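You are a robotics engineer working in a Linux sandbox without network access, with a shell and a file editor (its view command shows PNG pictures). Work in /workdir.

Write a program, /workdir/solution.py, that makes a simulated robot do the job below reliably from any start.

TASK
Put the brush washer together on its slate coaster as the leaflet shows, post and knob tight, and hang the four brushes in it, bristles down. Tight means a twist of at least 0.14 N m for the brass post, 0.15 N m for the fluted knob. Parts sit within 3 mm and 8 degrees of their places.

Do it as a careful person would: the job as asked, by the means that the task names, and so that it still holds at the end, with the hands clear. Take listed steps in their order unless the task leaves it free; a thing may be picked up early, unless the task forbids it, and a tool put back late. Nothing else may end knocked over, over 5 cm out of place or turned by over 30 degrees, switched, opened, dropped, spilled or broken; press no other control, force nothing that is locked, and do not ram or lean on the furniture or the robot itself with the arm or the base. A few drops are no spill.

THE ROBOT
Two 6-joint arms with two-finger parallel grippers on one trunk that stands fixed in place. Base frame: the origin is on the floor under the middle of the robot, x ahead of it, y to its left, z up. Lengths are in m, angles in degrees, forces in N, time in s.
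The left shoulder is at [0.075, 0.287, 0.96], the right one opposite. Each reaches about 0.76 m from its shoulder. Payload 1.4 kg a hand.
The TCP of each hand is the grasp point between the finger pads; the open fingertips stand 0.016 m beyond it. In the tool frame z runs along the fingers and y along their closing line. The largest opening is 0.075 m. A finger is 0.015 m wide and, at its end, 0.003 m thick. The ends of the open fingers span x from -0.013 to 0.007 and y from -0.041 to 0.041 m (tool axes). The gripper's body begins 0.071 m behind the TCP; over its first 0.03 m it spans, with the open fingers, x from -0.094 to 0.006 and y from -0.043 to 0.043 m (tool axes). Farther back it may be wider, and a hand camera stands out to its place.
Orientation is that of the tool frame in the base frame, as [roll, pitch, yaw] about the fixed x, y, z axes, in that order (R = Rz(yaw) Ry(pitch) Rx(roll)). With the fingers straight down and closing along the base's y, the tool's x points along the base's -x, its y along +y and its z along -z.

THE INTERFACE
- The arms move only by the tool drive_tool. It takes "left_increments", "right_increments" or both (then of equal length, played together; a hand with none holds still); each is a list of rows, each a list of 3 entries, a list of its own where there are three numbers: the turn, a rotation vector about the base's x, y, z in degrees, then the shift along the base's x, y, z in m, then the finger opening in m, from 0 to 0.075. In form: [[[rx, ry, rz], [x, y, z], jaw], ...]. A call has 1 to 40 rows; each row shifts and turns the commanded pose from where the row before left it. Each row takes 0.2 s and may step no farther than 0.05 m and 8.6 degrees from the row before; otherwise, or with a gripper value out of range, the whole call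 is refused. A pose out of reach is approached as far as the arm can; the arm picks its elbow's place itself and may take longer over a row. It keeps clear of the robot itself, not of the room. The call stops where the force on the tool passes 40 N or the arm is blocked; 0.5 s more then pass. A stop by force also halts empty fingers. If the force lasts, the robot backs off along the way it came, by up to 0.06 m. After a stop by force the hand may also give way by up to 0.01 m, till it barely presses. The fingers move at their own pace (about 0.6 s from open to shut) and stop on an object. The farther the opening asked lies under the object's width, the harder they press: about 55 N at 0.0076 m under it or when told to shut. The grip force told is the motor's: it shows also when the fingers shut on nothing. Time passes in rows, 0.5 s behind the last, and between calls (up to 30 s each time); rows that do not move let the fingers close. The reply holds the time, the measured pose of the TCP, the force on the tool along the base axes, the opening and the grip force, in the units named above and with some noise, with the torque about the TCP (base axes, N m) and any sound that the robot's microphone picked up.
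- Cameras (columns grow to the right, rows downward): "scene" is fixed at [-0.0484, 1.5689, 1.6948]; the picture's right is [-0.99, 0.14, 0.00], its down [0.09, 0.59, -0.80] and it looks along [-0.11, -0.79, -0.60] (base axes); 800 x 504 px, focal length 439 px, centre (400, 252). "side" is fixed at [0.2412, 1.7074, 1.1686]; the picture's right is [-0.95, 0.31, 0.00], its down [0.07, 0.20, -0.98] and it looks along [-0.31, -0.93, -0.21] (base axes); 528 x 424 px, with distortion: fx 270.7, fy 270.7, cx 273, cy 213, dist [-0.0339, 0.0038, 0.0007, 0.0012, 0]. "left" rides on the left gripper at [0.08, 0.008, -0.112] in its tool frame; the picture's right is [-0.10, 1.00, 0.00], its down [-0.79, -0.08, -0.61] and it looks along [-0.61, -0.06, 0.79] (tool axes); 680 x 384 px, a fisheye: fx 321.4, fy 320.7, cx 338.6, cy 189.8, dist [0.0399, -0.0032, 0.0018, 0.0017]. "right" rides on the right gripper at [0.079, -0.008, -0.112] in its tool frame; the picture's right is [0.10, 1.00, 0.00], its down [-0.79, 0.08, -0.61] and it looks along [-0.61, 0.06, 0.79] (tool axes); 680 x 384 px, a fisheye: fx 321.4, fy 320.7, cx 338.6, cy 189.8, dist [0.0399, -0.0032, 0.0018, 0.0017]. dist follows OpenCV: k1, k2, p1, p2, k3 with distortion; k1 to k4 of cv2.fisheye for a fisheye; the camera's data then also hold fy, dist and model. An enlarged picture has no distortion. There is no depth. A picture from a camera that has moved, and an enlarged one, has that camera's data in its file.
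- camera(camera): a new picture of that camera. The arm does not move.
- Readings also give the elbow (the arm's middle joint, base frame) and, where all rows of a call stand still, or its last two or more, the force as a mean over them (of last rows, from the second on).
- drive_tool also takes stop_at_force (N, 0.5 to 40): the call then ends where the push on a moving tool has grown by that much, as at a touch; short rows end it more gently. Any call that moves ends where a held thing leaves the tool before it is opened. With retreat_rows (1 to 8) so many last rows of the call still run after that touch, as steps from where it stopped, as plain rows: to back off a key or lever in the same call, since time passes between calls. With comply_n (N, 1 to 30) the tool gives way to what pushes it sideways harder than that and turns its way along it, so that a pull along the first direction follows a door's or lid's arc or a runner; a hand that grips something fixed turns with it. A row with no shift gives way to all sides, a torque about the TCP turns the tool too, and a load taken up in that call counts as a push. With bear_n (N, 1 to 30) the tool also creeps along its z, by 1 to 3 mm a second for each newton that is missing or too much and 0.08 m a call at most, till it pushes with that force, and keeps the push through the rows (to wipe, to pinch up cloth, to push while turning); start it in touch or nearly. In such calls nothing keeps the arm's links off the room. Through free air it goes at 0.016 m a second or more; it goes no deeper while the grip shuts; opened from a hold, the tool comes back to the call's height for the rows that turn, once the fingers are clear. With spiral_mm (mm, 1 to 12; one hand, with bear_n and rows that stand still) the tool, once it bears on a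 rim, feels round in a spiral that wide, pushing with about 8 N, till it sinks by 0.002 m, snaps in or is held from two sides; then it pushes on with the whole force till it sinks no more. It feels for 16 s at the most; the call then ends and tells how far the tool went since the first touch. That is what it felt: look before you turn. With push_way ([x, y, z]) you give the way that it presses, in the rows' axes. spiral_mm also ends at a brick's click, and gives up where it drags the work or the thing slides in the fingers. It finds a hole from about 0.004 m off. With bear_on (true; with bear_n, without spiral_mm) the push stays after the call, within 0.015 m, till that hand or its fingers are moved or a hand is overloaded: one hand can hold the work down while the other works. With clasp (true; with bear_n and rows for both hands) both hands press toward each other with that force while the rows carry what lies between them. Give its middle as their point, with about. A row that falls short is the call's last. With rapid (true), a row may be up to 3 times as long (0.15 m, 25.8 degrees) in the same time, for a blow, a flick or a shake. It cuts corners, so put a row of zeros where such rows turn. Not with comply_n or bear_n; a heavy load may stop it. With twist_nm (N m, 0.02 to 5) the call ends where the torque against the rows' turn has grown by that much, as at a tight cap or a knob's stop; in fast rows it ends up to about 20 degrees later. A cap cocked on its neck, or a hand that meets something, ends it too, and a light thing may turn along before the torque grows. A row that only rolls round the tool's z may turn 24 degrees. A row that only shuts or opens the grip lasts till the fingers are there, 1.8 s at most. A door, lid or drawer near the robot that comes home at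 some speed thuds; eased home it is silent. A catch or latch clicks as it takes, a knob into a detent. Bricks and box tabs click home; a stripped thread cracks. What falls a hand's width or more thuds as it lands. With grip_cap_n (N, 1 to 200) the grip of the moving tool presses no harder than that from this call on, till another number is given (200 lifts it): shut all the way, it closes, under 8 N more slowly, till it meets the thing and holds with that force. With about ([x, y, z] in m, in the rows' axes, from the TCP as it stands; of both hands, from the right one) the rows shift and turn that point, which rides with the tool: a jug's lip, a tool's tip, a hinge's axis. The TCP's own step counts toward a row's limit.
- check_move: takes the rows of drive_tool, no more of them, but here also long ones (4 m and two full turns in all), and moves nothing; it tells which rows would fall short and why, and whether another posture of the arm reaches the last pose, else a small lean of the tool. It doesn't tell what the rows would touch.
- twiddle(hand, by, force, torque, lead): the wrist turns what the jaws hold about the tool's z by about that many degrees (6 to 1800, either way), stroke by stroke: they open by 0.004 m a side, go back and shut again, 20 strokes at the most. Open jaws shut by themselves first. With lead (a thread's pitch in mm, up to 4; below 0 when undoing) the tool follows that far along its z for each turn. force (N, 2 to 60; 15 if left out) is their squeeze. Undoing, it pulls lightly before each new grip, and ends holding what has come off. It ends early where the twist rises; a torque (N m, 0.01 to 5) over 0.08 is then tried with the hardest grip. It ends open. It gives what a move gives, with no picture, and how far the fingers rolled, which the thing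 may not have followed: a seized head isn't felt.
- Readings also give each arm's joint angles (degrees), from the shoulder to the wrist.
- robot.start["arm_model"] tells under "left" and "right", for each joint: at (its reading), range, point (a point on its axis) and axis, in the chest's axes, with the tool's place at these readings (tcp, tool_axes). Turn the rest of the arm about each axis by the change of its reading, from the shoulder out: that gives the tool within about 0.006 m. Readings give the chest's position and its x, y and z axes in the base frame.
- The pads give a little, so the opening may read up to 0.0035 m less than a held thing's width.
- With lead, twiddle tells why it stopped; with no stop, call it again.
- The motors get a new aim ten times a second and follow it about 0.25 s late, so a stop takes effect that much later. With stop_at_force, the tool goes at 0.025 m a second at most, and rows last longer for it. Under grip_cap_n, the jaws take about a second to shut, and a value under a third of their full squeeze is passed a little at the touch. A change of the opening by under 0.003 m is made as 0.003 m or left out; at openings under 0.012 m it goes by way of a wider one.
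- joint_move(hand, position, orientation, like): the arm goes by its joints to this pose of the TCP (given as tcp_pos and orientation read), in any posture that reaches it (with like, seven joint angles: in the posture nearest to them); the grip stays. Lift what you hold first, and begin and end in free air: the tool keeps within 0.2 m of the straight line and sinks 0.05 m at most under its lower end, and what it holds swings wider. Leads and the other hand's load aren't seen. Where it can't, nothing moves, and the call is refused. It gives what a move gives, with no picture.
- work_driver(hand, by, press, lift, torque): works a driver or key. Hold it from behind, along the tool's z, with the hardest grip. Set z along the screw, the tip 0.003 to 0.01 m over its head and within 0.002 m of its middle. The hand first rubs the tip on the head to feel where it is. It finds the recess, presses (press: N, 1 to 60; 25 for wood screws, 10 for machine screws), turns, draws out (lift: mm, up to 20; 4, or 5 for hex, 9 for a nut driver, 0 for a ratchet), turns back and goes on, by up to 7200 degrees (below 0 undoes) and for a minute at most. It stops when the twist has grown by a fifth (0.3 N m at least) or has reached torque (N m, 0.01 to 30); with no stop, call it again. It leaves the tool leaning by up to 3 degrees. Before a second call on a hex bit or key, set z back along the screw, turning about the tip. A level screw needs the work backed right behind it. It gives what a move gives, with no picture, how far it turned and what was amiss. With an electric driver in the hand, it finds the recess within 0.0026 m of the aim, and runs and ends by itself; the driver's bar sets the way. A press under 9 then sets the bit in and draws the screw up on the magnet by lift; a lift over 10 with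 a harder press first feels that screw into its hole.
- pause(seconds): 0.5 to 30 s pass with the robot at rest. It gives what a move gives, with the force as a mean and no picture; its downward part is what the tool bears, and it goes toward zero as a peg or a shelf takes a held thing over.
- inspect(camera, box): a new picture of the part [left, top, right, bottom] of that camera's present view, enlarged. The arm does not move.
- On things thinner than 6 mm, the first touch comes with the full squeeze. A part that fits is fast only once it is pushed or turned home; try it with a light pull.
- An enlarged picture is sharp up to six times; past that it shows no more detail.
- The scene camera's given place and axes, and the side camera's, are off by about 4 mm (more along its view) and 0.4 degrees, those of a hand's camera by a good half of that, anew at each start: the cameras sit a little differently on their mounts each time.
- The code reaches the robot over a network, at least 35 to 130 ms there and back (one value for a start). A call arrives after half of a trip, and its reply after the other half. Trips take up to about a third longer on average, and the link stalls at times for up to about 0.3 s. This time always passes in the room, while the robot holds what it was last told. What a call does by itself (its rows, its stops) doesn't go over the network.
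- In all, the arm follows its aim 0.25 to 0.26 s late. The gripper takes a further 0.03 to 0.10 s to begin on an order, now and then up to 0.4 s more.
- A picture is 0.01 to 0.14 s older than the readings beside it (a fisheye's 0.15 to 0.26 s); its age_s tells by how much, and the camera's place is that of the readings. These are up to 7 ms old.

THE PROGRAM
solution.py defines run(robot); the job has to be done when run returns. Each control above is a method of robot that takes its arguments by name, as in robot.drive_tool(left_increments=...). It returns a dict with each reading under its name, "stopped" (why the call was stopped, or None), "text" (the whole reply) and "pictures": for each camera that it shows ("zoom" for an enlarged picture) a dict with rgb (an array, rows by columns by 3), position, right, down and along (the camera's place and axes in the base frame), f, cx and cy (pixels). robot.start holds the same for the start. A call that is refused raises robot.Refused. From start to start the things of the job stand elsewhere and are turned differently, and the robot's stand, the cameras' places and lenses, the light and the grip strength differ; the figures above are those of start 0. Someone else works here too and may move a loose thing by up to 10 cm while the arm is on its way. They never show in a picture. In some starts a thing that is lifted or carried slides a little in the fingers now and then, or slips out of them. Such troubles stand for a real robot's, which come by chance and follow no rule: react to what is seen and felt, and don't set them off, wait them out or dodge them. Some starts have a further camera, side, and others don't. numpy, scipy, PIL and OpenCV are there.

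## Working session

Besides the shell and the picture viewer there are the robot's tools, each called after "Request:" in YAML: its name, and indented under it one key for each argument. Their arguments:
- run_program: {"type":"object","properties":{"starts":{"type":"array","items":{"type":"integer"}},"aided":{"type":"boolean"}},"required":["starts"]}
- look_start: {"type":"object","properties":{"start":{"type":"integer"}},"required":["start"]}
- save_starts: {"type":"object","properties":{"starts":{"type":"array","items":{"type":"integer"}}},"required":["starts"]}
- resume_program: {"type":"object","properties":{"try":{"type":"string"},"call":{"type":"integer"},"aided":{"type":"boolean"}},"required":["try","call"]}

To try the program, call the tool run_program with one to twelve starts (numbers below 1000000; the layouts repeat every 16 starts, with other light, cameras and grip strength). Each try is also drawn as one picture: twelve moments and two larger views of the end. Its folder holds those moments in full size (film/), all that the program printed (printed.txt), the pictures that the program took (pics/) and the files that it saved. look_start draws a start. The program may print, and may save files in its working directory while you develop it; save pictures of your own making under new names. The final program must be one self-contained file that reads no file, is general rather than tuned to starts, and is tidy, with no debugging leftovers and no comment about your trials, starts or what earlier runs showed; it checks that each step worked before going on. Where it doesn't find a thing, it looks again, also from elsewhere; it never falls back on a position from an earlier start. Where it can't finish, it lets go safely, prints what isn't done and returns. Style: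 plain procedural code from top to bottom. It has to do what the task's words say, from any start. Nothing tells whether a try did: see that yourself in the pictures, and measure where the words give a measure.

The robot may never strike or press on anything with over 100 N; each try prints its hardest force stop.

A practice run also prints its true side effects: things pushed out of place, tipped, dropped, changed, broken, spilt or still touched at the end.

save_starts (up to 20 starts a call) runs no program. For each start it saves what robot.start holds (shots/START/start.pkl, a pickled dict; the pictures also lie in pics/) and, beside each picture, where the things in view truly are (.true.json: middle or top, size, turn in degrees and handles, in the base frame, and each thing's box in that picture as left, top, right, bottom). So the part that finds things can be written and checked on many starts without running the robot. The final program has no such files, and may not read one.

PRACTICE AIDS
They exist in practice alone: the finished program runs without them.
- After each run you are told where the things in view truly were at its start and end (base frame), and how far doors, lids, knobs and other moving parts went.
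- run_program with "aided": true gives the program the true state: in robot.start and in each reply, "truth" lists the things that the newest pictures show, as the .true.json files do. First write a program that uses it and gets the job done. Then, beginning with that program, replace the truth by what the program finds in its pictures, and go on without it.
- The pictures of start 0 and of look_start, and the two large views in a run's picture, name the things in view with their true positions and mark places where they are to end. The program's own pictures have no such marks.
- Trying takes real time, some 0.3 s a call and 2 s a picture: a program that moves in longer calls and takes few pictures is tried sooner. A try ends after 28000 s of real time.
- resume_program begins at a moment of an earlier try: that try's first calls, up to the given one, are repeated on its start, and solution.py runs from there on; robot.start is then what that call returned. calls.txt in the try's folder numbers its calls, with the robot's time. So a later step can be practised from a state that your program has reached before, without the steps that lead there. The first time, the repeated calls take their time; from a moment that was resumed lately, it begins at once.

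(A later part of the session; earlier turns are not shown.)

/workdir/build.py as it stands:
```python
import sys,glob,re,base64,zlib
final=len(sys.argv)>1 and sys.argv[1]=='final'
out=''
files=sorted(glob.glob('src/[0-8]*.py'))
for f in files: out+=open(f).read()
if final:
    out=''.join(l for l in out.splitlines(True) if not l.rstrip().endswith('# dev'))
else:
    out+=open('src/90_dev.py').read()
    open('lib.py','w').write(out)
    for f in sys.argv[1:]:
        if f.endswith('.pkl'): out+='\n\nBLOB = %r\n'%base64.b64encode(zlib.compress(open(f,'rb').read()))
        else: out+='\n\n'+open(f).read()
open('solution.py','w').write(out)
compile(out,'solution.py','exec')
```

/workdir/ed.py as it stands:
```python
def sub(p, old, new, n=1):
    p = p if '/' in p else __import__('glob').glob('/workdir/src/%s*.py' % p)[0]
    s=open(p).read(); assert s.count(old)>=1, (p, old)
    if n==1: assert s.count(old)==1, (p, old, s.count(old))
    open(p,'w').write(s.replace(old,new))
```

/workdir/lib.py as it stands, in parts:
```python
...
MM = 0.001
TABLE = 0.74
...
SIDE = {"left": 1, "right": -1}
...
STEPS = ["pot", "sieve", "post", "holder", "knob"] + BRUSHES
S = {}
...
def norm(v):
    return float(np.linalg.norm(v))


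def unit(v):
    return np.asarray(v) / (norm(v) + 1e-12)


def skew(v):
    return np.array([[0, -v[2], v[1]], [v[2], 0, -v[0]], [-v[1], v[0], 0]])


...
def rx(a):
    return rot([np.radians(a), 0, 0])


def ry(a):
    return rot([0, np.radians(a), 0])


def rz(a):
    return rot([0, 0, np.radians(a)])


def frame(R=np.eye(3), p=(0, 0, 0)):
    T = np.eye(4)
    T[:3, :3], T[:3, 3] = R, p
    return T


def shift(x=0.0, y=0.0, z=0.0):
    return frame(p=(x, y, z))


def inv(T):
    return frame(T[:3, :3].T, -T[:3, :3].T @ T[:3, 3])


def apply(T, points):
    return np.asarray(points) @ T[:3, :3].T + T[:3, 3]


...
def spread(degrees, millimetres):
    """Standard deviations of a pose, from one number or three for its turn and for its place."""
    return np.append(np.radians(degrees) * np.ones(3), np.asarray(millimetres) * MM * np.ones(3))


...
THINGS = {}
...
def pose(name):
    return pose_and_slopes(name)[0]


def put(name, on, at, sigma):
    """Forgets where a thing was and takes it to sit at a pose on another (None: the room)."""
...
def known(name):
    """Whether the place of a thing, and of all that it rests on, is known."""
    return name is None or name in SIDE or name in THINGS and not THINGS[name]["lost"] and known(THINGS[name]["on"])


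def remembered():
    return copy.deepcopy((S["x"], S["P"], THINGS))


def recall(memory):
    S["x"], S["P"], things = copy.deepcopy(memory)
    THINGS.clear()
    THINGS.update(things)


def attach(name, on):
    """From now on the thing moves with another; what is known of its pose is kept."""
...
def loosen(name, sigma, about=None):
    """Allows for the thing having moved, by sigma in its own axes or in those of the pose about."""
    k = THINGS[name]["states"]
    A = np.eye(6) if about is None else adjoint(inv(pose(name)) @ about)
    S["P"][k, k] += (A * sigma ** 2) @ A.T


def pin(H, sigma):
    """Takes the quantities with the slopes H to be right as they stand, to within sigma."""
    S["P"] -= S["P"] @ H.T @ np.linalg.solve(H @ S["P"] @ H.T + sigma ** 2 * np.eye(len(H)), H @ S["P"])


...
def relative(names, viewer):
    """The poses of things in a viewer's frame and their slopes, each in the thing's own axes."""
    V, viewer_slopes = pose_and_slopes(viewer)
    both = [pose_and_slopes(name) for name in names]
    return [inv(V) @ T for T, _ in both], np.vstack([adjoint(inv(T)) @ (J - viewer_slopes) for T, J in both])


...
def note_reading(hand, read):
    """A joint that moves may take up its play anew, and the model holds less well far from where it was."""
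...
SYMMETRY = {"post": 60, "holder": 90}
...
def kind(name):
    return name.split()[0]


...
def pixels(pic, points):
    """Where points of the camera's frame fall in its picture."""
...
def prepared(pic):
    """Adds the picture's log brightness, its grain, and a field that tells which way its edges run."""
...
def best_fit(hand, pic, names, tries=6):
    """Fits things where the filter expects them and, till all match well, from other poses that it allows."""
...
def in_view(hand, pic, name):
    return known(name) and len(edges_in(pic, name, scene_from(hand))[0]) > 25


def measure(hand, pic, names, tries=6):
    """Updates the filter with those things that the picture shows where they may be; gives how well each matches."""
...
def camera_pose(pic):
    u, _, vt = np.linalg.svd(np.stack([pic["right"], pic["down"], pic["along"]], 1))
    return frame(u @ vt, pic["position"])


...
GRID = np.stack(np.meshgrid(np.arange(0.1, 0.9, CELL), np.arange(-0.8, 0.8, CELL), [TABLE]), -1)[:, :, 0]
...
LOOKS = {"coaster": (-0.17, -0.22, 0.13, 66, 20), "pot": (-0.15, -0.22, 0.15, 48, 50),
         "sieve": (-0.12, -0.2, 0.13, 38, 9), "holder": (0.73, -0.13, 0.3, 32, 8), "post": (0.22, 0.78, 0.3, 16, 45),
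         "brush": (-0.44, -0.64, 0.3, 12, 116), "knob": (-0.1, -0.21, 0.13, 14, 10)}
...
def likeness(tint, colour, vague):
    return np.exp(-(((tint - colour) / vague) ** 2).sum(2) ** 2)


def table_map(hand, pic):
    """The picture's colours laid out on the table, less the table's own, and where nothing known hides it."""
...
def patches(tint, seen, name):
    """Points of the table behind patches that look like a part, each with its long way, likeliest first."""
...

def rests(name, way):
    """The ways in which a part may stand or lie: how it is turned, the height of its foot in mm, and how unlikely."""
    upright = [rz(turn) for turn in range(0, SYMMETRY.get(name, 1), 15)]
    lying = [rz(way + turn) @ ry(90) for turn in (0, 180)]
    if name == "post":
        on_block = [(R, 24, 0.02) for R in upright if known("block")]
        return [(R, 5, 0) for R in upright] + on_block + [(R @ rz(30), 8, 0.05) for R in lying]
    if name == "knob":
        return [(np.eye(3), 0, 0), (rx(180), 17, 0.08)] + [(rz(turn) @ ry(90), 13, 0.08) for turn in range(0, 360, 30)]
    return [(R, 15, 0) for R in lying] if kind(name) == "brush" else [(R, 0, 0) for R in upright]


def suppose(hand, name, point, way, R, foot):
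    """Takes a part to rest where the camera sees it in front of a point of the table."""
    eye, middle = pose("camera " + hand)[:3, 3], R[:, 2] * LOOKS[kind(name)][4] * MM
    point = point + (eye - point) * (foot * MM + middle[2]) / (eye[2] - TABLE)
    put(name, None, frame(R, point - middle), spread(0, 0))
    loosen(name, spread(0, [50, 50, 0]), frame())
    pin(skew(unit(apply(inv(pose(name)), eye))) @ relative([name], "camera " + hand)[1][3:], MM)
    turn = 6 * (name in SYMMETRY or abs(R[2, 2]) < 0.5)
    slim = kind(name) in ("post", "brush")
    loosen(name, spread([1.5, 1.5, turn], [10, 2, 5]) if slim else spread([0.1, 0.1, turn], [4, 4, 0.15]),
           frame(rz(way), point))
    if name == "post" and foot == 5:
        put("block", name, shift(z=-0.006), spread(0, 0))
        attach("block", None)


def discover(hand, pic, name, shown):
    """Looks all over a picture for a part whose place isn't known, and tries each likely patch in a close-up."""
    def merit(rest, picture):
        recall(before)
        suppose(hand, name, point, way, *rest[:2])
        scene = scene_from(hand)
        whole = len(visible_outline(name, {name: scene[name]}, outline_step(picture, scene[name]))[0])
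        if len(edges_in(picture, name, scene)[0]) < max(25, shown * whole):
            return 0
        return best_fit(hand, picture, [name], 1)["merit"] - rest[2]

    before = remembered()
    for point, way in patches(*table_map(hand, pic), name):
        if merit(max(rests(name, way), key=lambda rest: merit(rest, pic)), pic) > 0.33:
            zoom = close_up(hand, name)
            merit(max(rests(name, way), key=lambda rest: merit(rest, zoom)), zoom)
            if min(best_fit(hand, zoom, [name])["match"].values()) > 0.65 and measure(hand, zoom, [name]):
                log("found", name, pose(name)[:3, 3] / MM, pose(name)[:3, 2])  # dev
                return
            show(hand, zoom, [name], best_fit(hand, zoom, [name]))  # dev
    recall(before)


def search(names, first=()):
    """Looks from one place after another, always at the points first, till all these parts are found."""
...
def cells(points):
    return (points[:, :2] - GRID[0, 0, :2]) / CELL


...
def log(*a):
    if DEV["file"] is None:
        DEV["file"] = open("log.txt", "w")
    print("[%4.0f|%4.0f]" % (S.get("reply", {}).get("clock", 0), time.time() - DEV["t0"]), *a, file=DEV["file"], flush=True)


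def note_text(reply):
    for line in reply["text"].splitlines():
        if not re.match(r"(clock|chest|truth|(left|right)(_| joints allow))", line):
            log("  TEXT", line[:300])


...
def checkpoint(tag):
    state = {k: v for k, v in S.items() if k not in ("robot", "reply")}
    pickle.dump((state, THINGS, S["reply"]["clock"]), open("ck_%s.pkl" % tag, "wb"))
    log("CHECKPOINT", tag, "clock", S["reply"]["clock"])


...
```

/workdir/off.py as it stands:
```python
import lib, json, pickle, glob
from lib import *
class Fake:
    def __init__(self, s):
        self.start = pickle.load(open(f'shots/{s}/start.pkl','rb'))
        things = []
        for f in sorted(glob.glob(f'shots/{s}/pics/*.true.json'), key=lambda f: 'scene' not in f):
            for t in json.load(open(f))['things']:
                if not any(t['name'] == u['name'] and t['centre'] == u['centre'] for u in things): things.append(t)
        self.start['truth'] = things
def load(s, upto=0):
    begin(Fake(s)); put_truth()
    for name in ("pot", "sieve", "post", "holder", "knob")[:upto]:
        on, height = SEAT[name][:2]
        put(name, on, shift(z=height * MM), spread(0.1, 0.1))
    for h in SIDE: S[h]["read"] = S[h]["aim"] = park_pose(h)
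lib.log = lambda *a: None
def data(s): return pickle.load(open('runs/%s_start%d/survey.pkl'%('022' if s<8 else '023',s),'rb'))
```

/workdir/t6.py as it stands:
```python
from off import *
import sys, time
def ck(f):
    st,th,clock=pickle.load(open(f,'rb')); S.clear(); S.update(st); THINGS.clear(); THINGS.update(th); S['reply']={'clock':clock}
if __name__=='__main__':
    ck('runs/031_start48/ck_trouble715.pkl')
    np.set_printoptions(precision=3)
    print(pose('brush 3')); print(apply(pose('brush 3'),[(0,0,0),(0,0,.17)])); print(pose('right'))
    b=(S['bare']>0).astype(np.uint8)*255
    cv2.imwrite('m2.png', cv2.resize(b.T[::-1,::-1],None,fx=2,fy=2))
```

```bash
cd /workdir && for s in 53 56 57 59 61 64; do echo $s $(ls runs/032_start$s/pics | grep png | grep -v zoom | tr '\n' ' ' | sed 's/.png//g'); done | cut -c1-700
```

```text
53 000_left 000_right 000_scene 000_side 003_left 005_right 009_left 021_right 025_left 029_right 040_left 128_left 132_left 134_right 137_left 139_right 141_left 144_right 146_left 149_right 151_left 153_right 156_left 158_right 160_left 162_left 165_right 167_left 170_right 172_left 174_right 177_left 179_right 181_left 184_right 186_left 189_right 192_left 194_left 196_right 198_left 202_right 204_left 207_right 209_left 211_right 213_left 216_right 218_left 220_right 227_left 230_left 232_right 234_left 237_right 239_left 241_right 243_left 245_right 248_left 250_right 252_left 254_right 256_left 258_left 261_right 263_left 265_right 267_left 269_right 272_left 274_right 276_left 278_rig
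56 000_left 000_right 000_scene 000_side 003_left 006_right 009_left 025_right 035_left 040_right 157_left 159_left 163_right 165_left 167_right 170_left 172_right 174_left 177_right 179_left 183_right 185_left 187_right 189_left 192_left 203_left 205_left 208_right 210_left 212_right 214_left 217_right 219_left 221_right 223_left 227_right 229_left 231_right 233_left 235_left 246_left 248_left 415_right 424_right 426_left 431_right 438_left 442_left 447_right 455_left 460_left 465_right 472_left 478_left 482_right 489_left 496_left 500_right
57 000_left 000_right 000_scene 000_side 004_left 006_right 009_left 028_right 039_left 043_right 161_left 165_left 167_right 169_left 173_right 175_left 179_right 181_left 185_right 187_left 190_right 192_left 194_right 196_left 204_left 208_left 212_right 214_left 217_right 220_left 223_right 225_left 229_right 231_left 233_right 235_left
59 000_left 000_right 000_scene 000_side 003_left 005_right 009_left 034_right 042_left 046_right 051_left 053_right 056_left 058_right 061_left 063_right 066_left 068_right 071_left 152_left 154_left 158_right 161_left 163_right 165_left 168_right 170_left 172_right 174_left 177_right 179_left 181_right 184_left 186_left 188_right 190_left 193_right 195_left 197_right 199_left 202_right 205_left 207_right 210_left 212_right 214_left 216_left 218_right 221_left 223_right 225_left 228_right 230_left 232_right 234_left 237_right 239_left 241_right 247_left 250_left 253_right 255_left 257_right 259_left 262_right 264_left 266_right 268_left 270_right 272_left 275_right 277_left 279_left 281_rig
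61 000_left 000_right 000_scene 000_side 004_left 006_right 009_left 019_right 023_left 027_right 041_left 063_left 154_left 157_left 160_right 163_left 167_right 169_left 172_right 175_left 182_left 189_left 195_left 202_left 209_left 216_left
64 000_left 000_right 000_scene 000_side 003_left 006_right 009_left 018_right 027_left 029_right 052_right 134_left 138_left 141_right 144_left 152_left 156_left 159_right 162_left 170_left 173_left 177_right 179_left 187_left 190_left 194_right 196_left 204_left 207_left 211_right 213_left 221_left 224_left 228_right 230_left 238_left 241_left 244_right 247_left
```

```bash
cd /workdir && cat > t9.py <<'EOF'
from t6 import *
import json, re, os, glob
from PIL import Image
def load_pic(f, hand):
    pic=json.load(open(f[:-4]+'.json')); pic={k:(np.array(v) if isinstance(v,list) else v) for k,v in pic.items()}
    pic['rgb']=np.array(Image.open(f).convert('RGB'))
    note_reading(hand, camera_pose(pic) @ inv(S[hand]["mount"])); S[hand]['width']=0.075
    return prepared(pic)
CASES={53:(128,[.554,.374,.761]),56:(157,[.477,.384,.748]),57:(161,[.492,.28,.748]),59:(152,[.548,.239,.763]),61:(154,[.531,.143,.748]),64:(134,[.513,.211,.748])}
def first_ck(s): 
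    t=[l for l in open('runs/032_start%d/log.txt'%s) if 'CHECKPOINT trouble' in l or 'DROP post at' in l]
    i=[k for k,l in enumerate(t) if 'DROP' in l][0]
    return 'runs/032_start%d/ck_%s.pkl'%(s,t[i+1].split('CHECKPOINT ')[1].split()[0])
def pics(s,n=2):
    fs=sorted(f for f in glob.glob('runs/032_start%d/pics/*.png'%s) if re.search('left|right',f) and int(os.path.basename(f)[:3])>=CASES[s][0])
    return [(f,'left' if 'left' in f else 'right') for f in fs[:n]]
def lose(name):
    for h in SIDE: S[h]['holds']=None
    attach(name,None); THINGS[name]['lost']=True
if __name__=='__main__':
    rows=[]
    for s in CASES:
        ck(first_ck(s)); lose('post')
        f,hand=pics(s)[0]; pic=load_pic(f,hand)
        tint,seen=table_map(hand,pic)
        c=np.array(CASES[s][1]); u=pixels(pic,apply(inv(pose('camera '+hand)),c)).astype(int)
        crop=cv2.resize(np.pad(pic['rgb'],((70,70),(70,70),(0,0)))[u[1]:u[1]+140,u[0]:u[0]+140],(280,280),interpolation=cv2.INTER_CUBIC)
        own=likeness(tint,LOOKS['post'][:2],0.3)*seen; k=cells(c[None])[0].astype(int)
        m=cv2.resize((own[k[1]-28:k[1]+28,k[0]-28:k[0]+28]*255).astype(np.uint8),(280,280),interpolation=cv2.INTER_NEAREST)
        w=np.linalg.norm(GRID-c,axis=2)<0.05; b=tint[w][:,1]; top=tint[w][b>np.percentile(b,90)]
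        print(s,[(p[:2].round(3),round(w)) for p,w in patches(tint,seen,'post')], c, np.median(top,0))
        rows.append(np.vstack([crop,np.dstack([m]*3)]))
    Image.fromarray(np.hstack(rows)).save('m.png')
EOF
python3 t9.py
```

```text
53 [(array([0.56, 0.37]), -153)] [0.55 0.37 0.76] [0.14 0.49]
56 [] [0.48 0.38 0.75] [0.09 0.31]
57 [(array([0.5 , 0.29]), -104)] [0.49 0.28 0.75] [0.11 0.51]
59 [] [0.55 0.24 0.76] [0.12 0.44]
61 [(array([0.55, 0.14]), 175)] [0.53 0.14 0.75] [0.13 0.57]
64 [(array([0.53, 0.2 ]), 162)] [0.51 0.21 0.75] [0.12 0.54]
```

View /workdir/m.png

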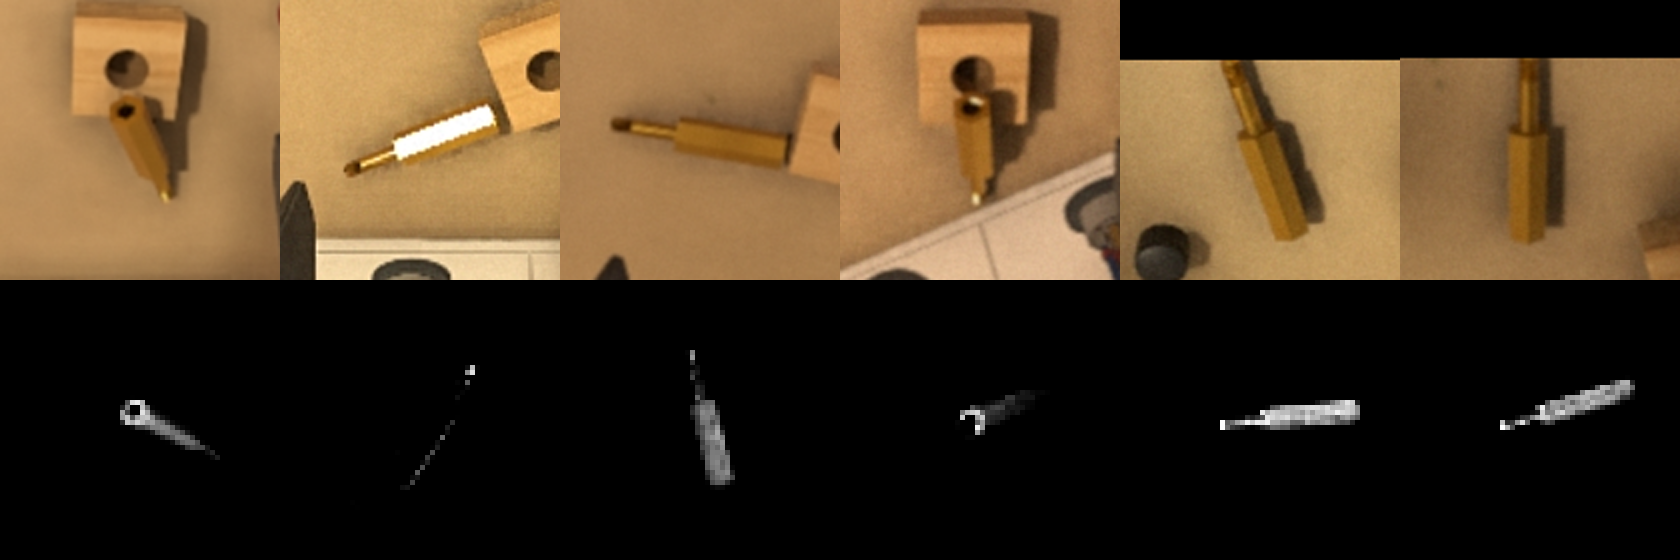

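```bash
cd /workdir && cat > e6.py <<'EOF'
from ed import sub
s=open('src/55_finding.py').read()
a=s.index('def rests('); b=s.index('def discover(')
s=s[:a]+'''def rests(name, way):
    """The ways in which a part may rest: how it is turned, the height of its foot and its doubt in mm, how unlikely."""
    def lying(rise):
        return [rz(way + turn) @ ry(90 - rise) for turn in (0, 180)]

    upright = [rz(turn) for turn in range(0, SYMMETRY.get(name, 1), 15)]
    options = [(upright, 0, 0.15, 0)]
    if kind(name) == "brush":
        options = [(lying(0), 15, 5, 0)]
    if name == "knob":
        options += [([rx(180)], 17, 0.15, 0.08), ([rz(turn) @ ry(90) for turn in range(0, 360, 30)], 13, 0.15, 0.08)]
    if name == "post":
        options = [(upright, 5, 3, 0), (lying(0), 7.5, 0.7, 0.02)]
    if name == "post" and known("block"):
        options += [(upright, 24, 1, 0.02), (lying(-20), 34, 6, 0.05), (lying(17), 8, 6, 0.05)]
    return [(R, *rest) for turns, *rest in options for R in turns]


def suppose(hand, name, point, way, R, foot, doubt):
    """Takes a part to rest where the camera sees it in front of a point of the table."""
    eye, middle = pose("camera " + hand)[:3, 3], R[:, 2] * LOOKS[kind(name)][4] * MM
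    point = point + (eye - point) * (foot * MM + middle[2]) / (eye[2] - TABLE)
    put(name, None, frame(R, point - middle), spread(0, 0))
    loosen(name, spread(0, [50, 50, 0]), frame())
    pin(skew(unit(apply(inv(pose(name)), eye))) @ relative([name], "camera " + hand)[1][3:], MM)
    turn = 6 * (name in SYMMETRY or abs(R[2, 2]) < 0.5)
    place = [10, 2, doubt] if kind(name) in ("post", "brush") else [4, 4, doubt]
    loosen(name, spread([0.7 * doubt, 0.7 * doubt, turn], place), frame(rz(way), point))
    if name == "post" and foot == 5:
        put("block", name, shift(z=-0.006), spread(0, 0))
        attach("block", None)


'''+s[b:]
open('src/55_finding.py','w').write(s)
sub('55', '''*rest[:2])''', '''*rest[:3])''')
sub('55', '''["merit"] - rest[2]''', '''["merit"] - rest[3]''')
sub('55', '''"post": (0.22, 0.78, 0.3, 16, 45)''', '''"post": (0.17, 0.66, 0.3, 16, 40)''')
EOF
python3 e6.py; python3 build.py; cat > t10.py <<'EOF'
from t9 import *
import time
lib.dump_case=lambda *a:None
def try_pic(hand,pic,name):
    before=remembered(); out=[]
    for point,way in patches(*table_map(hand,pic),name):
        res=[]
        for rest in rests(name,way):
            recall(before); suppose(hand,name,point,way,*rest[:3])
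            if not in_view(hand,pic,name): continue
            r=best_fit(hand,pic,[name],1); T=pose('camera '+hand)@r['poses'][0]
            res.append((round(r['merit']-rest[3],2),rest[1],apply(T,[0,0,.0425]).round(3).tolist(),T[:3,2].round(2).tolist()))
        out.append(sorted(res,reverse=True)[:3])
    recall(before)
    return out
if __name__=='__main__':
  for s in CASES:
    print(s, CASES[s][1])
    for k in range(2):
        ck(first_ck(s)); lose('post')
        f,hand=pics(s,2)[k]; pic=load_pic(f,hand)
        measure(hand, pic, [name for name in ["coaster"] + STEPS if known(name) and not THINGS[name]["on"]], 1)
        for o in try_pic(hand,pic,'post'): print('   ',k,o)
EOF
cd tmp; PYTHONPATH=$PYTHONPATH:.. python3 - <<'EOF' | cut -c1-230
import os; os.chdir('/workdir')
import lib; lib.show=lambda *a:None
exec(open('t10.py').read())
EOF
```

```text
53 [0.554, 0.374, 0.761]
    0 [(0.67, 34, [0.564, 0.381, 0.761], [0.84, 0.35, -0.41]), (0.52, 34, [0.544, 0.37, 0.759], [-0.82, -0.47, -0.33]), (0.5, 8, [0.541, 0.37, 0.766], [-0.87, -0.37, 0.34])]
56 [0.477, 0.384, 0.748]
    1 [(0.87, 7.5, [0.481, 0.384, 0.747], [0.55, -0.84, -0.0]), (0.83, 34, [0.474, 0.378, 0.758], [0.69, -0.69, -0.21]), (0.77, 8, [0.476, 0.376, 0.758], [0.39, -0.9, 0.19])]
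57 [0.492, 0.28, 0.748]
    0 [(0.86, 7.5, [0.498, 0.311, 0.748], [0.23, 0.97, 0.0]), (0.85, 7.5, [0.49, 0.279, 0.748], [-0.23, -0.97, 0.0]), (0.72, 34, [0.487, 0.282, 0.757], [-0.11, -0.96, -0.27])]
    1 [(0.8, 7.5, [0.498, 0.312, 0.748], [0.24, 0.97, 0.0]), (0.8, 7.5, [0.49, 0.28, 0.748], [-0.24, -0.97, -0.0]), (0.7, 8, [0.484, 0.271, 0.756], [-0.37, -0.88, 0.31])]
59 [0.548, 0.239, 0.763]
    0 [(0.67, 34, [0.551, 0.236, 0.767], [0.88, -0.35, -0.33]), (0.59, 34, [0.536, 0.241, 0.759], [-0.88, 0.31, -0.35]), (0.58, 8, [0.539, 0.24, 0.766], [-0.88, 0.32, 0.34])]
    1 [(0.56, 7.5, [0.56, 0.247, 0.748], [0.74, -0.67, -0.0]), (0.5, 7.5, [0.556, 0.252, 0.747], [-0.69, 0.72, 0.0]), (0.42, 5, [0.545, 0.214, 0.784], [-0.04, -0.01, 1.0])]
61 [0.531, 0.143, 0.748]
    0 [(0.87, 7.5, [0.533, 0.142, 0.748], [-1.0, 0.1, -0.0]), (0.75, 8, [0.528, 0.144, 0.753], [-0.95, 0.13, 0.28]), (0.66, 7.5, [0.567, 0.139, 0.748], [1.0, -0.1, 0.0])]
64 [0.513, 0.211, 0.748]
    0 [(0.81, 7.5, [0.514, 0.206, 0.749], [-0.96, 0.29, -0.01]), (0.74, 8, [0.511, 0.207, 0.755], [-0.96, 0.29, 0.01]), (0.59, 34, [0.516, 0.205, 0.752], [-0.88, 0.29, -0.37])]
    1 [(0.76, 8, [0.505, 0.21, 0.759], [-0.92, 0.32, 0.23]), (0.73, 7.5, [0.514, 0.206, 0.749], [-0.95, 0.3, -0.01]), (0.54, 34, [0.529, 0.203, 0.755], [0.89, -0.31, -0.33])]
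```

```bash
cd /workdir && ls && wc -l src/*.py && cat src/10_geometry.py src/20_filter.py src/30_shapes.py
```

```text
build.py
calib1.py
calib2.py
dev
e1.py
e2.py
e3.py
e4.py
e5.py
e6.py
ed.py
finger.py
kin_explore.py
lay.py
lg
lib.py
lib0.py
m.png
m2.png
m3.png
mont.py
names.py
o0.txt
o1.txt
off.py
pics
rec0.pkl
rec1.pkl
refine.py
runs
shape.py
shape2.py
shots
sm
solution.py
src
start0
t.py
t10.py
t2.py
t3.py
t4.py
t5.py
t6.py
t7.py
t8.py
t9.py
tmp
  222 src/10_geometry.py
  161 src/20_filter.py
  148 src/30_shapes.py
  287 src/40_vision.py
  100 src/45_clearance.py
  193 src/50_motion.py
  172 src/55_finding.py
  166 src/60_handling.py
  263 src/62_placing.py
  141 src/70_screwing.py
   78 src/80_main.py
  112 src/90_dev.py
 2043 total
"""Puts the brush washer together on its coaster and hangs the four brushes in it.

The hand cameras measure every part by fitting its outline.  One Kalman filter holds the poses of the
parts together with the errors of both arms and cameras, so each picture also calibrates the robot.
Lengths are in metres and angles in degrees, but for the part drawings, which are in millimetres.
"""
import copy
import itertools
import re
import time

import cv2
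import numpy as np
from scipy.linalg import block_diag
from scipy.spatial import ConvexHull

MM = 0.001
TABLE = 0.74
UP = np.array([0.0, 0.0, 1.0])
SIDE = {"left": 1, "right": -1}
OTHER = {"left": "right", "right": "left"}
BRUSHES = ["brush %d" % number for number in (1, 2, 3, 4)]
STEPS = ["pot", "sieve", "post", "holder", "knob"] + BRUSHES
S = {}


class Trouble(Exception):
    """A step could not be done."""


# ---------------------------------------------------------------- geometry

def vec(*values):
    return np.array(values, float)


def norm(v):
    return float(np.linalg.norm(v))


def unit(v):
    return np.asarray(v) / (norm(v) + 1e-12)


def skew(v):
    return np.array([[0, -v[2], v[1]], [v[2], 0, -v[0]], [-v[1], v[0], 0]])


def rot(v):
    return cv2.Rodrigues(np.asarray(v, float))[0]


def rotvec(R):
    v = vec(R[2, 1] - R[1, 2], R[0, 2] - R[2, 0], R[1, 0] - R[0, 1]) / 2
    if np.trace(R) < 0:
        return cv2.Rodrigues(np.ascontiguousarray(R))[0].ravel()
    return unit(v) * np.arctan2(norm(v), (np.trace(R) - 1) / 2) if norm(v) > 1e-6 else v


def rx(a):
    return rot([np.radians(a), 0, 0])


def ry(a):
    return rot([0, np.radians(a), 0])


def rz(a):
    return rot([0, 0, np.radians(a)])


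def frame(R=np.eye(3), p=(0, 0, 0)):
    T = np.eye(4)
    T[:3, :3], T[:3, 3] = R, p
    return T


def shift(x=0.0, y=0.0, z=0.0):
    return frame(p=(x, y, z))


def inv(T):
    return frame(T[:3, :3].T, -T[:3, :3].T @ T[:3, 3])


def apply(T, points):
    return np.asarray(points) @ T[:3, :3].T + T[:3, 3]


def expo(y):
    return frame(rot(y[:3]), y[3:])


def logo(T):
    return np.append(rotvec(T[:3, :3]), T[:3, 3])


def adjoint(T):
    A = np.zeros((6, 6))
    A[:3, :3] = A[3:, 3:] = T[:3, :3]
    A[3:, :3] = skew(T[:3, 3]) @ T[:3, :3]
    return A


def turn_about(point, R):
    return frame(R, point - R @ point)


def swing(a, b):
    """The shortest turn that takes direction a to direction b."""
    axis = np.cross(a, b)
    return rot(unit(axis) * np.arctan2(norm(axis), np.dot(a, b)))


def angle(a, b):
    return float(np.degrees(np.arctan2(norm(np.cross(a, b)), np.dot(a, b))))


def heading(v):
    return float(np.degrees(np.arctan2(v[1], v[0])))


def wrap(a, period=360):
    return (a + period / 2) % period - period / 2


def between(A, B, t):
    R = rot(t * rotvec(B[:3, :3] @ A[:3, :3].T)) @ A[:3, :3]
    return frame(R, A[:3, 3] + t * (B[:3, 3] - A[:3, 3]))


def cost(option):
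    return option[0]


def matrix_root(P):
    values, vectors = np.linalg.eigh(P)
    return vectors * np.sqrt(np.maximum(values, 0))


def spread(degrees, millimetres):
    """Standard deviations of a pose, from one number or three for its turn and for its place."""
    return np.append(np.radians(degrees) * np.ones(3), np.asarray(millimetres) * MM * np.ones(3))


# ---------------------------------------------------------------- the arm

DOWN = np.diag([-1.0, 1.0, -1.0])
LOW = vec(-148, -88, 2, -88, 2, -118)
HIGH = vec(173, 118, 175, 88, 178, 118)
UPPER_ARM, FOREARM, WRIST_DROP, HAND = 0.264, vec(0.245, 0, 0.06), 0.074, vec(0.044, 0, 0.1663)
FOREARM_RISE = heading(FOREARM[[0, 2]])


def arm_base(hand):
    return vec(0.06, 0.3 * SIDE[hand], 0.96)


def azimuth(hand, point):
    return heading(point - arm_base(hand))


def attitude(yaw, tilt):
    """Fingers down, then tipped forward by tilt and turned to point along yaw."""
    return rz(yaw) @ ry(-tilt) @ DOWN


def chain(hand, q):
    """A point and the axis of each joint, and the pose of the tool."""
    side = SIDE[hand]
    R1 = rz(-side * q[0])
    R2, R3, R4 = R1 @ ry(q[1]), R1 @ ry(q[1] + q[2] - 90), R1 @ ry(q[1] + q[2] + q[3] - 180)
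    R5 = R4 @ rx(side * (q[4] - 90))
    R6 = R5 @ rz(side * q[5]) @ DOWN
    shoulder = arm_base(hand) + 0.02 * R1[:, 0]
    elbow = shoulder + UPPER_ARM * R2[:, 2]
    wrist = elbow + R3 @ FOREARM
    centre = wrist - WRIST_DROP * R4[:, 2]
    points = np.array([arm_base(hand), shoulder, elbow, wrist, centre, centre])
    axes = np.array([-side * UP, R1[:, 1], R1[:, 1], R1[:, 1], side * R4[:, 0], side * R5[:, 2]])
    return points, axes, frame(R6, centre + R6 @ HAND)


def joints(hand, T):
    """The joint angles for a pose of the tool; out of reach, those of the stretched arm."""
    side = SIDE[hand]
    centre = apply(T, -HAND) - arm_base(hand)
    back = rz(-heading(centre))
    M = back @ T[:3, :3] @ DOWN
    pitch, lean, roll = np.degrees([np.arctan2(M[0, 2], M[2, 2]), np.arcsin(np.clip(-M[1, 2], -1, 1)),
                                    np.arctan2(M[1, 0], M[1, 1])])
    wrist = back @ centre + WRIST_DROP * ry(pitch)[:, 2] - vec(0.02, 0, 0)
    fore = norm(FOREARM)
    bend = np.arccos(np.clip((wrist @ wrist - UPPER_ARM ** 2 - fore ** 2) / (2 * UPPER_ARM * fore), -1, 1))
    q2 = np.degrees(np.arctan2(wrist[0], wrist[2])
                    - np.arctan2(fore * np.sin(bend), UPPER_ARM + fore * np.cos(bend)))
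    q3 = np.degrees(bend) + FOREARM_RISE
    return vec(-side * heading(centre), q2, q3, pitch + 180 - q2 - q3, 90 + side * lean, side * roll)


def posture(hand, T):
    """The joint angles that the arm reads when its tool truly is at T."""
    return joints(hand, inv(S[hand]["mounting"]) @ T) + S[hand]["bias"]


def slack(hand, T):
    """How many degrees the arm keeps from its joint limits and from awkward postures at this pose."""
    q = posture(hand, T)
    return min((q - LOW).min(), (HIGH - q).min(), (q[2] - FOREARM_RISE - 20) * 0.6, 162 - q[2], 72 - abs(q[4] - 90),
               q[1] + 45)


def weight_torques(points, axes, T):
    """Roughly what each joint bears of the arm's weight, in N m."""
    centres = np.array([(points[1] + points[2]) / 2, (points[2] + points[3]) / 2, points[3], points[4],
                        apply(T, vec(-0.039, 0, -0.086))])
    masses = vec(1.47, 0.98, 0.46, 0.35, 0.7)
    torques = np.zeros(6)
    for j in range(1, 6):
        lever = masses[j - 1:] @ (centres[j - 1:] - points[j])
        torques[j] = 9.81 * (lever[0] * axes[j][1] - lever[1] * axes[j][0])
    return torques


# ---------------------------------------------------------------- what is known of arms and things

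OFFSET, PLAY, SAG, GAIN, BASE, FLANGE = (slice(i, i + 6) for i in range(0, 36, 6))
PLAY_SPREAD = np.radians([0.17, 0.1, 0.1, 0.15, 0.25, 0.25])
ARM_SPREAD = np.concatenate([np.radians([0.8, 0.7, 0.8, 2.5, 2.2, 2.0]), PLAY_SPREAD,
                             np.radians([0, 0.08, 0.25, 0.6, 0.8, 0]), np.radians(np.full(6, 0.35)),
                             spread([0.4, 1.0, 0.4], [10, 8, 5]), spread(0.8, 2)])
MID_POSTURE, MID_TORQUE = vec(0, 30, 90, 50, 90, 0), vec(0, 9, 5.4, 0.5, 0, 0)
THINGS = {}


def new_states(sigma):
    n = len(S["x"])
    S["x"] = np.append(S["x"], np.zeros(len(sigma)))
    S["P"] = np.pad(S["P"], (0, len(sigma)))
    S["P"][n:, n:] = np.diag(sigma ** 2)
    return slice(n, n + len(sigma))


def mounting(hand):
    """How the arm's foot stands off its nominal place."""
    base = frame(p=arm_base(hand))
    return base @ expo(S["x"][S[hand]["states"]][BASE]) @ inv(base)


def true_tool(hand, read):
    """Where the tool truly is when it reads so, and how that depends on the arm's states."""
    x = S["x"][S[hand]["states"]]
    q = joints(hand, read)
    points, axes, nominal = chain(hand, q)
    load, bend = weight_torques(points, axes, nominal) - MID_TORQUE, np.radians(q - MID_POSTURE)
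    points, axes, T = chain(hand, q + np.degrees(x[OFFSET] + x[PLAY] + x[SAG] * load + x[GAIN] * bend))
    T = mounting(hand) @ T @ inv(nominal) @ read @ expo(x[FLANGE])
    screws = adjoint(mounting(hand)) @ np.hstack([axes, np.cross(points, axes)]).T
    return T, np.hstack([screws, screws, screws * load, screws * bend, adjoint(frame(p=arm_base(hand))), adjoint(T)])


def reading_for(hand, T):
    """What the tool reads when it truly is at T."""
    read = T
    for _ in range(4):
        read = read @ inv(true_tool(hand, read)[0]) @ T
    return read


def pose_and_slopes(name):
    J = np.zeros((6, len(S["x"])))
    if name is None:
        return np.eye(4), J
    if name in SIDE:
        T, J[:, S[name]["states"]] = true_tool(name, S[name]["read"])
        return T, J
    thing = THINGS[name]
    T, J = pose_and_slopes(thing["on"])
    T = T @ thing["at"] @ expo(S["x"][thing["states"]])
    J[:, thing["states"]] += adjoint(T)
    return T, J


def pose(name):
    return pose_and_slopes(name)[0]


def put(name, on, at, sigma):
    """Forgets where a thing was and takes it to sit at a pose on another (None: the room)."""
    if name not in THINGS:
        THINGS[name] = {"states": new_states(sigma)}
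    k = THINGS[name]["states"]
    THINGS[name].update(on=on, at=at, lost=False)
    S["x"][k] = S["P"][k, :] = S["P"][:, k] = 0
    S["P"][k, k] = np.diag(sigma ** 2)


def known(name):
    """Whether the place of a thing, and of all that it rests on, is known."""
    return name is None or name in SIDE or name in THINGS and not THINGS[name]["lost"] and known(THINGS[name]["on"])


def remembered():
    return copy.deepcopy((S["x"], S["P"], THINGS))


def recall(memory):
    S["x"], S["P"], things = copy.deepcopy(memory)
    THINGS.clear()
    THINGS.update(things)


def attach(name, on):
    """From now on the thing moves with another; what is known of its pose is kept."""
    (T, J), (carrier, carrier_slopes) = pose_and_slopes(name), pose_and_slopes(on)
    k = THINGS[name]["states"]
    F = np.eye(len(S["x"]))
    F[k] = adjoint(inv(T)) @ (J - carrier_slopes)
    S["P"] = F @ S["P"] @ F.T
    S["x"][k] = 0
    THINGS[name].update(on=on, at=inv(carrier) @ T)


def loosen(name, sigma, about=None):
    """Allows for the thing having moved, by sigma in its own axes or in those of the pose about."""
    k = THINGS[name]["states"]
    A = np.eye(6) if about is None else adjoint(inv(pose(name)) @ about)
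    S["P"][k, k] += (A * sigma ** 2) @ A.T


def pin(H, sigma):
    """Takes the quantities with the slopes H to be right as they stand, to within sigma."""
    S["P"] -= S["P"] @ H.T @ np.linalg.solve(H @ S["P"] @ H.T + sigma ** 2 * np.eye(len(H)), H @ S["P"])


def anchor_room():
    """No picture tells where the room's origin is, so it is tied to the mean of the arms' feet."""
    H = np.zeros((3, len(S["x"])))
    for hand, side in SIDE.items():
        slopes = H[:, S[hand]["states"]]
        slopes[:, BASE][:, 2:5] = np.eye(3)
        slopes[0, OFFSET][0] = -side
    pin(H, 0.1 * MM)


def relative(names, viewer):
    """The poses of things in a viewer's frame and their slopes, each in the thing's own axes."""
    V, viewer_slopes = pose_and_slopes(viewer)
    both = [pose_and_slopes(name) for name in names]
    return [inv(V) @ T for T, _ in both], np.vstack([adjoint(inv(T)) @ (J - viewer_slopes) for T, J in both])


def fuse(names, viewer, measured, floor, left):
    """Takes in relative poses that were fitted under the filter's own prior, widened by floor.

    The model is only roughly linear, so a tenth of each correction is kept as doubt.
    """
    before = S["x"].copy()
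    for _ in range(4):
        expected, G = relative(names, viewer)
        P = S["P"] + np.diag((0.1 * (S["x"] - before)) ** 2)
        prior = G @ P @ G.T + floor
        gain = np.linalg.solve(prior, G @ P).T
        miss = np.concatenate([logo(inv(a) @ b) for a, b in zip(expected, measured)])
        S["x"] = before + gain @ (miss + G @ (S["x"] - before))
    P -= gain @ (prior - left) @ gain.T
    S["P"] = (P + P.T) / 2


def note_reading(hand, read):
    """A joint that moves may take up its play anew, and the model holds less well far from where it was."""
    arm = S[hand]
    moved = abs(joints(hand, read) - joints(hand, arm["read"]))
    kept = np.exp(-np.maximum(moved - 0.05, 0) / 1.5 - moved.max() / 15)
    k = np.arange(len(S["x"]))[arm["states"]]
    play = k[PLAY]
    S["x"][play] *= kept
    S["P"][play, :] *= kept[:, None]
    S["P"][:, play] *= kept
    S["P"][play, play] += PLAY_SPREAD ** 2 * (1 - kept ** 2)
    S["P"][k, k] += (ARM_SPREAD * 0.03) ** 2 * min(moved.max() / 60, 1)
    arm["read"], arm["mounting"] = read, mounting(hand)
    arm["bias"] = np.clip(joints(hand, read) - joints(hand, inv(arm["mounting"]) @ pose(hand)), -6, 6)


# ---------------------------------------------------------------- drawings of the parts (mm)

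def turned(profile, tubes, x=0, y=0, smooth=()):
    """A turned part: the corners (radius, height) of its profile, and tubes (inner, outer, foot, top) as its body."""
    return {"circles": [(x, y, r, z) for i, (r, z) in enumerate(profile) if i not in smooth],
            "cones": [(x, y, *a, *b) for a, b in zip(profile, profile[1:]) if b[1] > a[1]],
            "tubes": [(x, y, *tube) for tube in tubes], "lines": []}


def joined(*shapes):
    return {key: [item for shape in shapes for item in shape.get(key, [])]
            for key in ("circles", "cones", "tubes", "lines")}


def stud(foot, top):
    return turned([(3.88, foot), (3.85, top - 11), (3.75, top - 1.65), (3, top)],
                  [(0, 3.9, foot, top - 1.6), (0, 3, foot, top)])


def hexagon(radius, foot, top):
    corners = [(radius * np.cos(a), radius * np.sin(a)) for a in np.radians(np.arange(7) * 60)]
    return {"lines": [((*a, top), (*b, top)) for a, b in zip(corners, corners[1:])]
            + [((*a, foot), (*b, foot)) for a, b in zip(corners, corners[1:])]
            + [((*a, foot), (*a, top)) for a in corners[:6]], "tubes": [(0, 0, 0, radius * 0.93, foot, top)]}


RINGS = [(28, 0), (0, 28), (-28, 0), (0, -28)]
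SHAPES = {
    "coaster": turned([(68, 1), (68, 16), (66, 23), (49, 23), (47, 16)],
                      [(0, 68, 0, 16), (49, 66, 0, 23)]),
    "pot": joined(turned([(46, 1.8), (46, 56), (42.9, 56), (42.9, 4)], [(43, 46, 0, 56), (0, 46, 0, 4)]), stud(4, 55)),
    "sieve": turned([(40.5, 0), (40.5, 9), (9, 9), (9, 40), (4.5, 40)], [(0, 40.5, 0, 9), (4.5, 9, 0, 40)]),
    "post": joined(hexagon(8.97, 0, 52), stud(52, 85)),
    "block": turned([], [(11, 25, 0, 24)]),
    "holder": joined(turned([(11, 0), (11, 22), (4.5, 22)], [(4.5, 11, 0, 22)], smooth=[0]),
                     *[turned([(10.5, 0), (10.5, 10), (6, 10)], [(5.5, 10.5, 0, 10)], x, y) for x, y in RINGS],
                     {"tubes": [(x * 0.52, y * 0.52, 0, 5, 0, 9) for x, y in RINGS]}),
    "knob": turned([(4, 0), (13, 0), (13, 13), (12, 17)], [(0, 13, 0, 13), (0, 12, 0, 17)]),
    "brush": turned([(0.5, 0), (3.65, 12), (3.8, 22.5), (4.55, 53), (4.55, 76), (6.4, 76), (6.4, 115), (4, 166)],
                    [(0, 3.7, 12, 53), (0, 4.55, 53, 76), (0, 6.4, 76, 115), (0, 5, 115, 140), (0, 4, 140, 170)],
                    smooth=[0, 1, 6, 7]),
}
SYMMETRY = {"post": 60, "holder": 90}
FINGER_CORNERS = np.array([[5.3, 2.7, 15.8], [5.7, 7.5, -12], [5.7, 20, -42], [4.7, 0.2, 15.9], [-6.7, 0.1, 15.1],
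                           [-25.1, 0.4, -7.7], [-53.6, 2.7, -38]])
FINGER_EDGES = [(0, 1), (1, 2), (3, 4), (4, 5), (5, 6), (0, 3)]
FINGER_BLOCKS = [[(x, y, z) for z, back, thick in levels for x in (6.8, back) for y in (-0.7, thick)]
                 for levels in (((17, -7.5, 3.6), (-12, -31, 8.5)), ((-12, -31, 8.5), (-42, -61, 22)),
                                ((-42, -61, 22), (-72, -96, 26)))]
BODY_BLOCKS = [list(itertools.product((-95, 7), (-45, 45), (-84, -58))),
               list(itertools.product((-76, -12), (-32, 32), (-200, -84)))]
FINGER_FACES = [np.unique(ConvexHull(block).equations.round(6), axis=0) for block in FINGER_BLOCKS]
BODY_FACES = [np.unique(ConvexHull(block).equations.round(6), axis=0) for block in BODY_BLOCKS]


def kind(name):
    return name.split()[0]


def shape_of(name):
    if kind(name) == "fingers":
        half = S[THINGS[name]["on"]]["width"] / MM / 2
        return joined({"lines": [tuple((FINGER_CORNERS[i] + [0, half, 0]) * [1, side, 1] for i in edge)
                                 for side in (1, -1) for edge in FINGER_EDGES]})
    return SHAPES[kind(name)]


def outline(shape, eye, step):
    """Points and tangents along the edges of a shape and along its sides as seen from eye."""
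    points, tangents, lines = [], [], list(shape["lines"])
    for x, y, r, z in shape["circles"]:
        a = np.linspace(0, 2 * np.pi, int(max(8, 2 * np.pi * r / step)), endpoint=False)
        points.append(np.stack([x + r * np.cos(a), y + r * np.sin(a), z + 0 * a], 1))
        tangents.append(np.stack([-np.sin(a), np.cos(a), 0 * a], 1))
    for x, y, r0, z0, r1, z1 in shape["cones"]:
        cosine = (r0 + (r1 - r0) / (z1 - z0) * (eye[2] - z0)) / (np.hypot(eye[0] - x, eye[1] - y) + 1e-9)
        if abs(cosine) < 1:
            for a in np.arctan2(eye[1] - y, eye[0] - x) + np.arccos(cosine) * vec(-1, 1):
                lines.append([(x + r * np.cos(a), y + r * np.sin(a), z) for r, z in ((r0, z0), (r1, z1))])
    for a, b in lines:
        way = np.subtract(b, a)
        count = int(max(1, norm(way) / step))
        points.append(a + np.outer((np.arange(count) + 0.5) / count, way))
        tangents.append(np.tile(unit(way), (count, 1)))
    return np.concatenate(points), np.concatenate(tangents)


def behind_tubes(tubes, points, eye, shrink):
    ray = eye - points
    rise = np.where(abs(ray[:, 2]) < 1e-9, 1e-9, ray[:, 2])
    flat = ray[:, 0] ** 2 + ray[:, 1] ** 2 + 1e-9
    hidden = np.zeros(len(points), bool)
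    for x, y, inner, outer, foot, top in tubes:
        ends = (foot + shrink - points[:, 2]) / rise, (top - shrink - points[:, 2]) / rise
        px, py = points[:, 0] - x, points[:, 1] - y
        nearest = -(px * ray[:, 0] + py * ray[:, 1]) / flat
        miss = (px * px + py * py) / flat - nearest ** 2
        half = np.sqrt(np.maximum((outer - shrink) ** 2 / flat - miss, 0))
        enter = np.maximum(np.maximum(np.minimum(*ends), 0), nearest - half)
        leave = np.minimum(np.minimum(np.maximum(*ends), 1), nearest + half)
        half = np.sqrt(np.maximum((inner + shrink) ** 2 / flat - miss, 0)) if inner else -1
        hidden |= (leave > enter) & ((enter < nearest - half) | (leave > nearest + half))
    return hidden


def behind_block(faces, points, eye):
    height, slope = points @ faces[:, :3].T + faces[:, 3], (eye - points) @ faces[:, :3].T + 1e-12
    enter = np.where(slope < 0, -height / slope, 0).max(1)
    leave = np.where(slope > 0, -height / slope, 1).min(1)
    return np.minimum(leave, 1) > np.maximum(enter, 0)


def behind_hand(points, eye, width):
    """Which points a hand hides; all in its tool frame, in mm."""
    hidden = np.zeros(len(points), bool)
    for faces in BODY_FACES:
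        hidden |= behind_block(faces, points, eye)
    for side, faces in itertools.product((1, -1), FINGER_FACES):
        hidden |= behind_block(faces, *(v * [1, side, 1] - [0, width / 2, 0] for v in (points, eye)))
    return hidden


def unhidden(points, scene, shrink):
    """Which points no thing hides; the points and the scene's poses are in the camera's frame."""
    shown = np.ones(len(points), bool)
    for name, Z in scene.items():
        local = apply(inv(Z), points[shown]) / MM, inv(Z)[:3, 3] / MM
        if kind(name) == "fingers":
            shown[shown] = ~behind_hand(*local, S[THINGS[name]["on"]]["width"] / MM)
        else:
            shown[shown] = ~behind_tubes(shape_of(name)["tubes"], *local, shrink)
    return shown


def visible_outline(name, scene, step):
    """The part of a thing's outline that nothing hides."""
    Z, shape = scene[name], shape_of(name)
    eye = inv(Z)[:3, 3] / MM
    points, tangents = outline(shape, eye, step)
    if kind(name) == "fingers":
        inner = abs(points[:, 1]) < abs(points[:, 1]).min() + 3
        shown = ~inner | (points[:, 2] > 15.5) | ((points[:, 1] - eye[1]) * np.sign(points[:, 1]) > 3)
    else:
        shown = ~behind_tubes(shape["tubes"], points, eye, 0.35)
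        shown[shown] = unhidden(apply(Z, points[shown] * MM), {key: Y for key, Y in scene.items() if key != name}, 0.2)
    return points[shown] * MM, tangents[shown]
```

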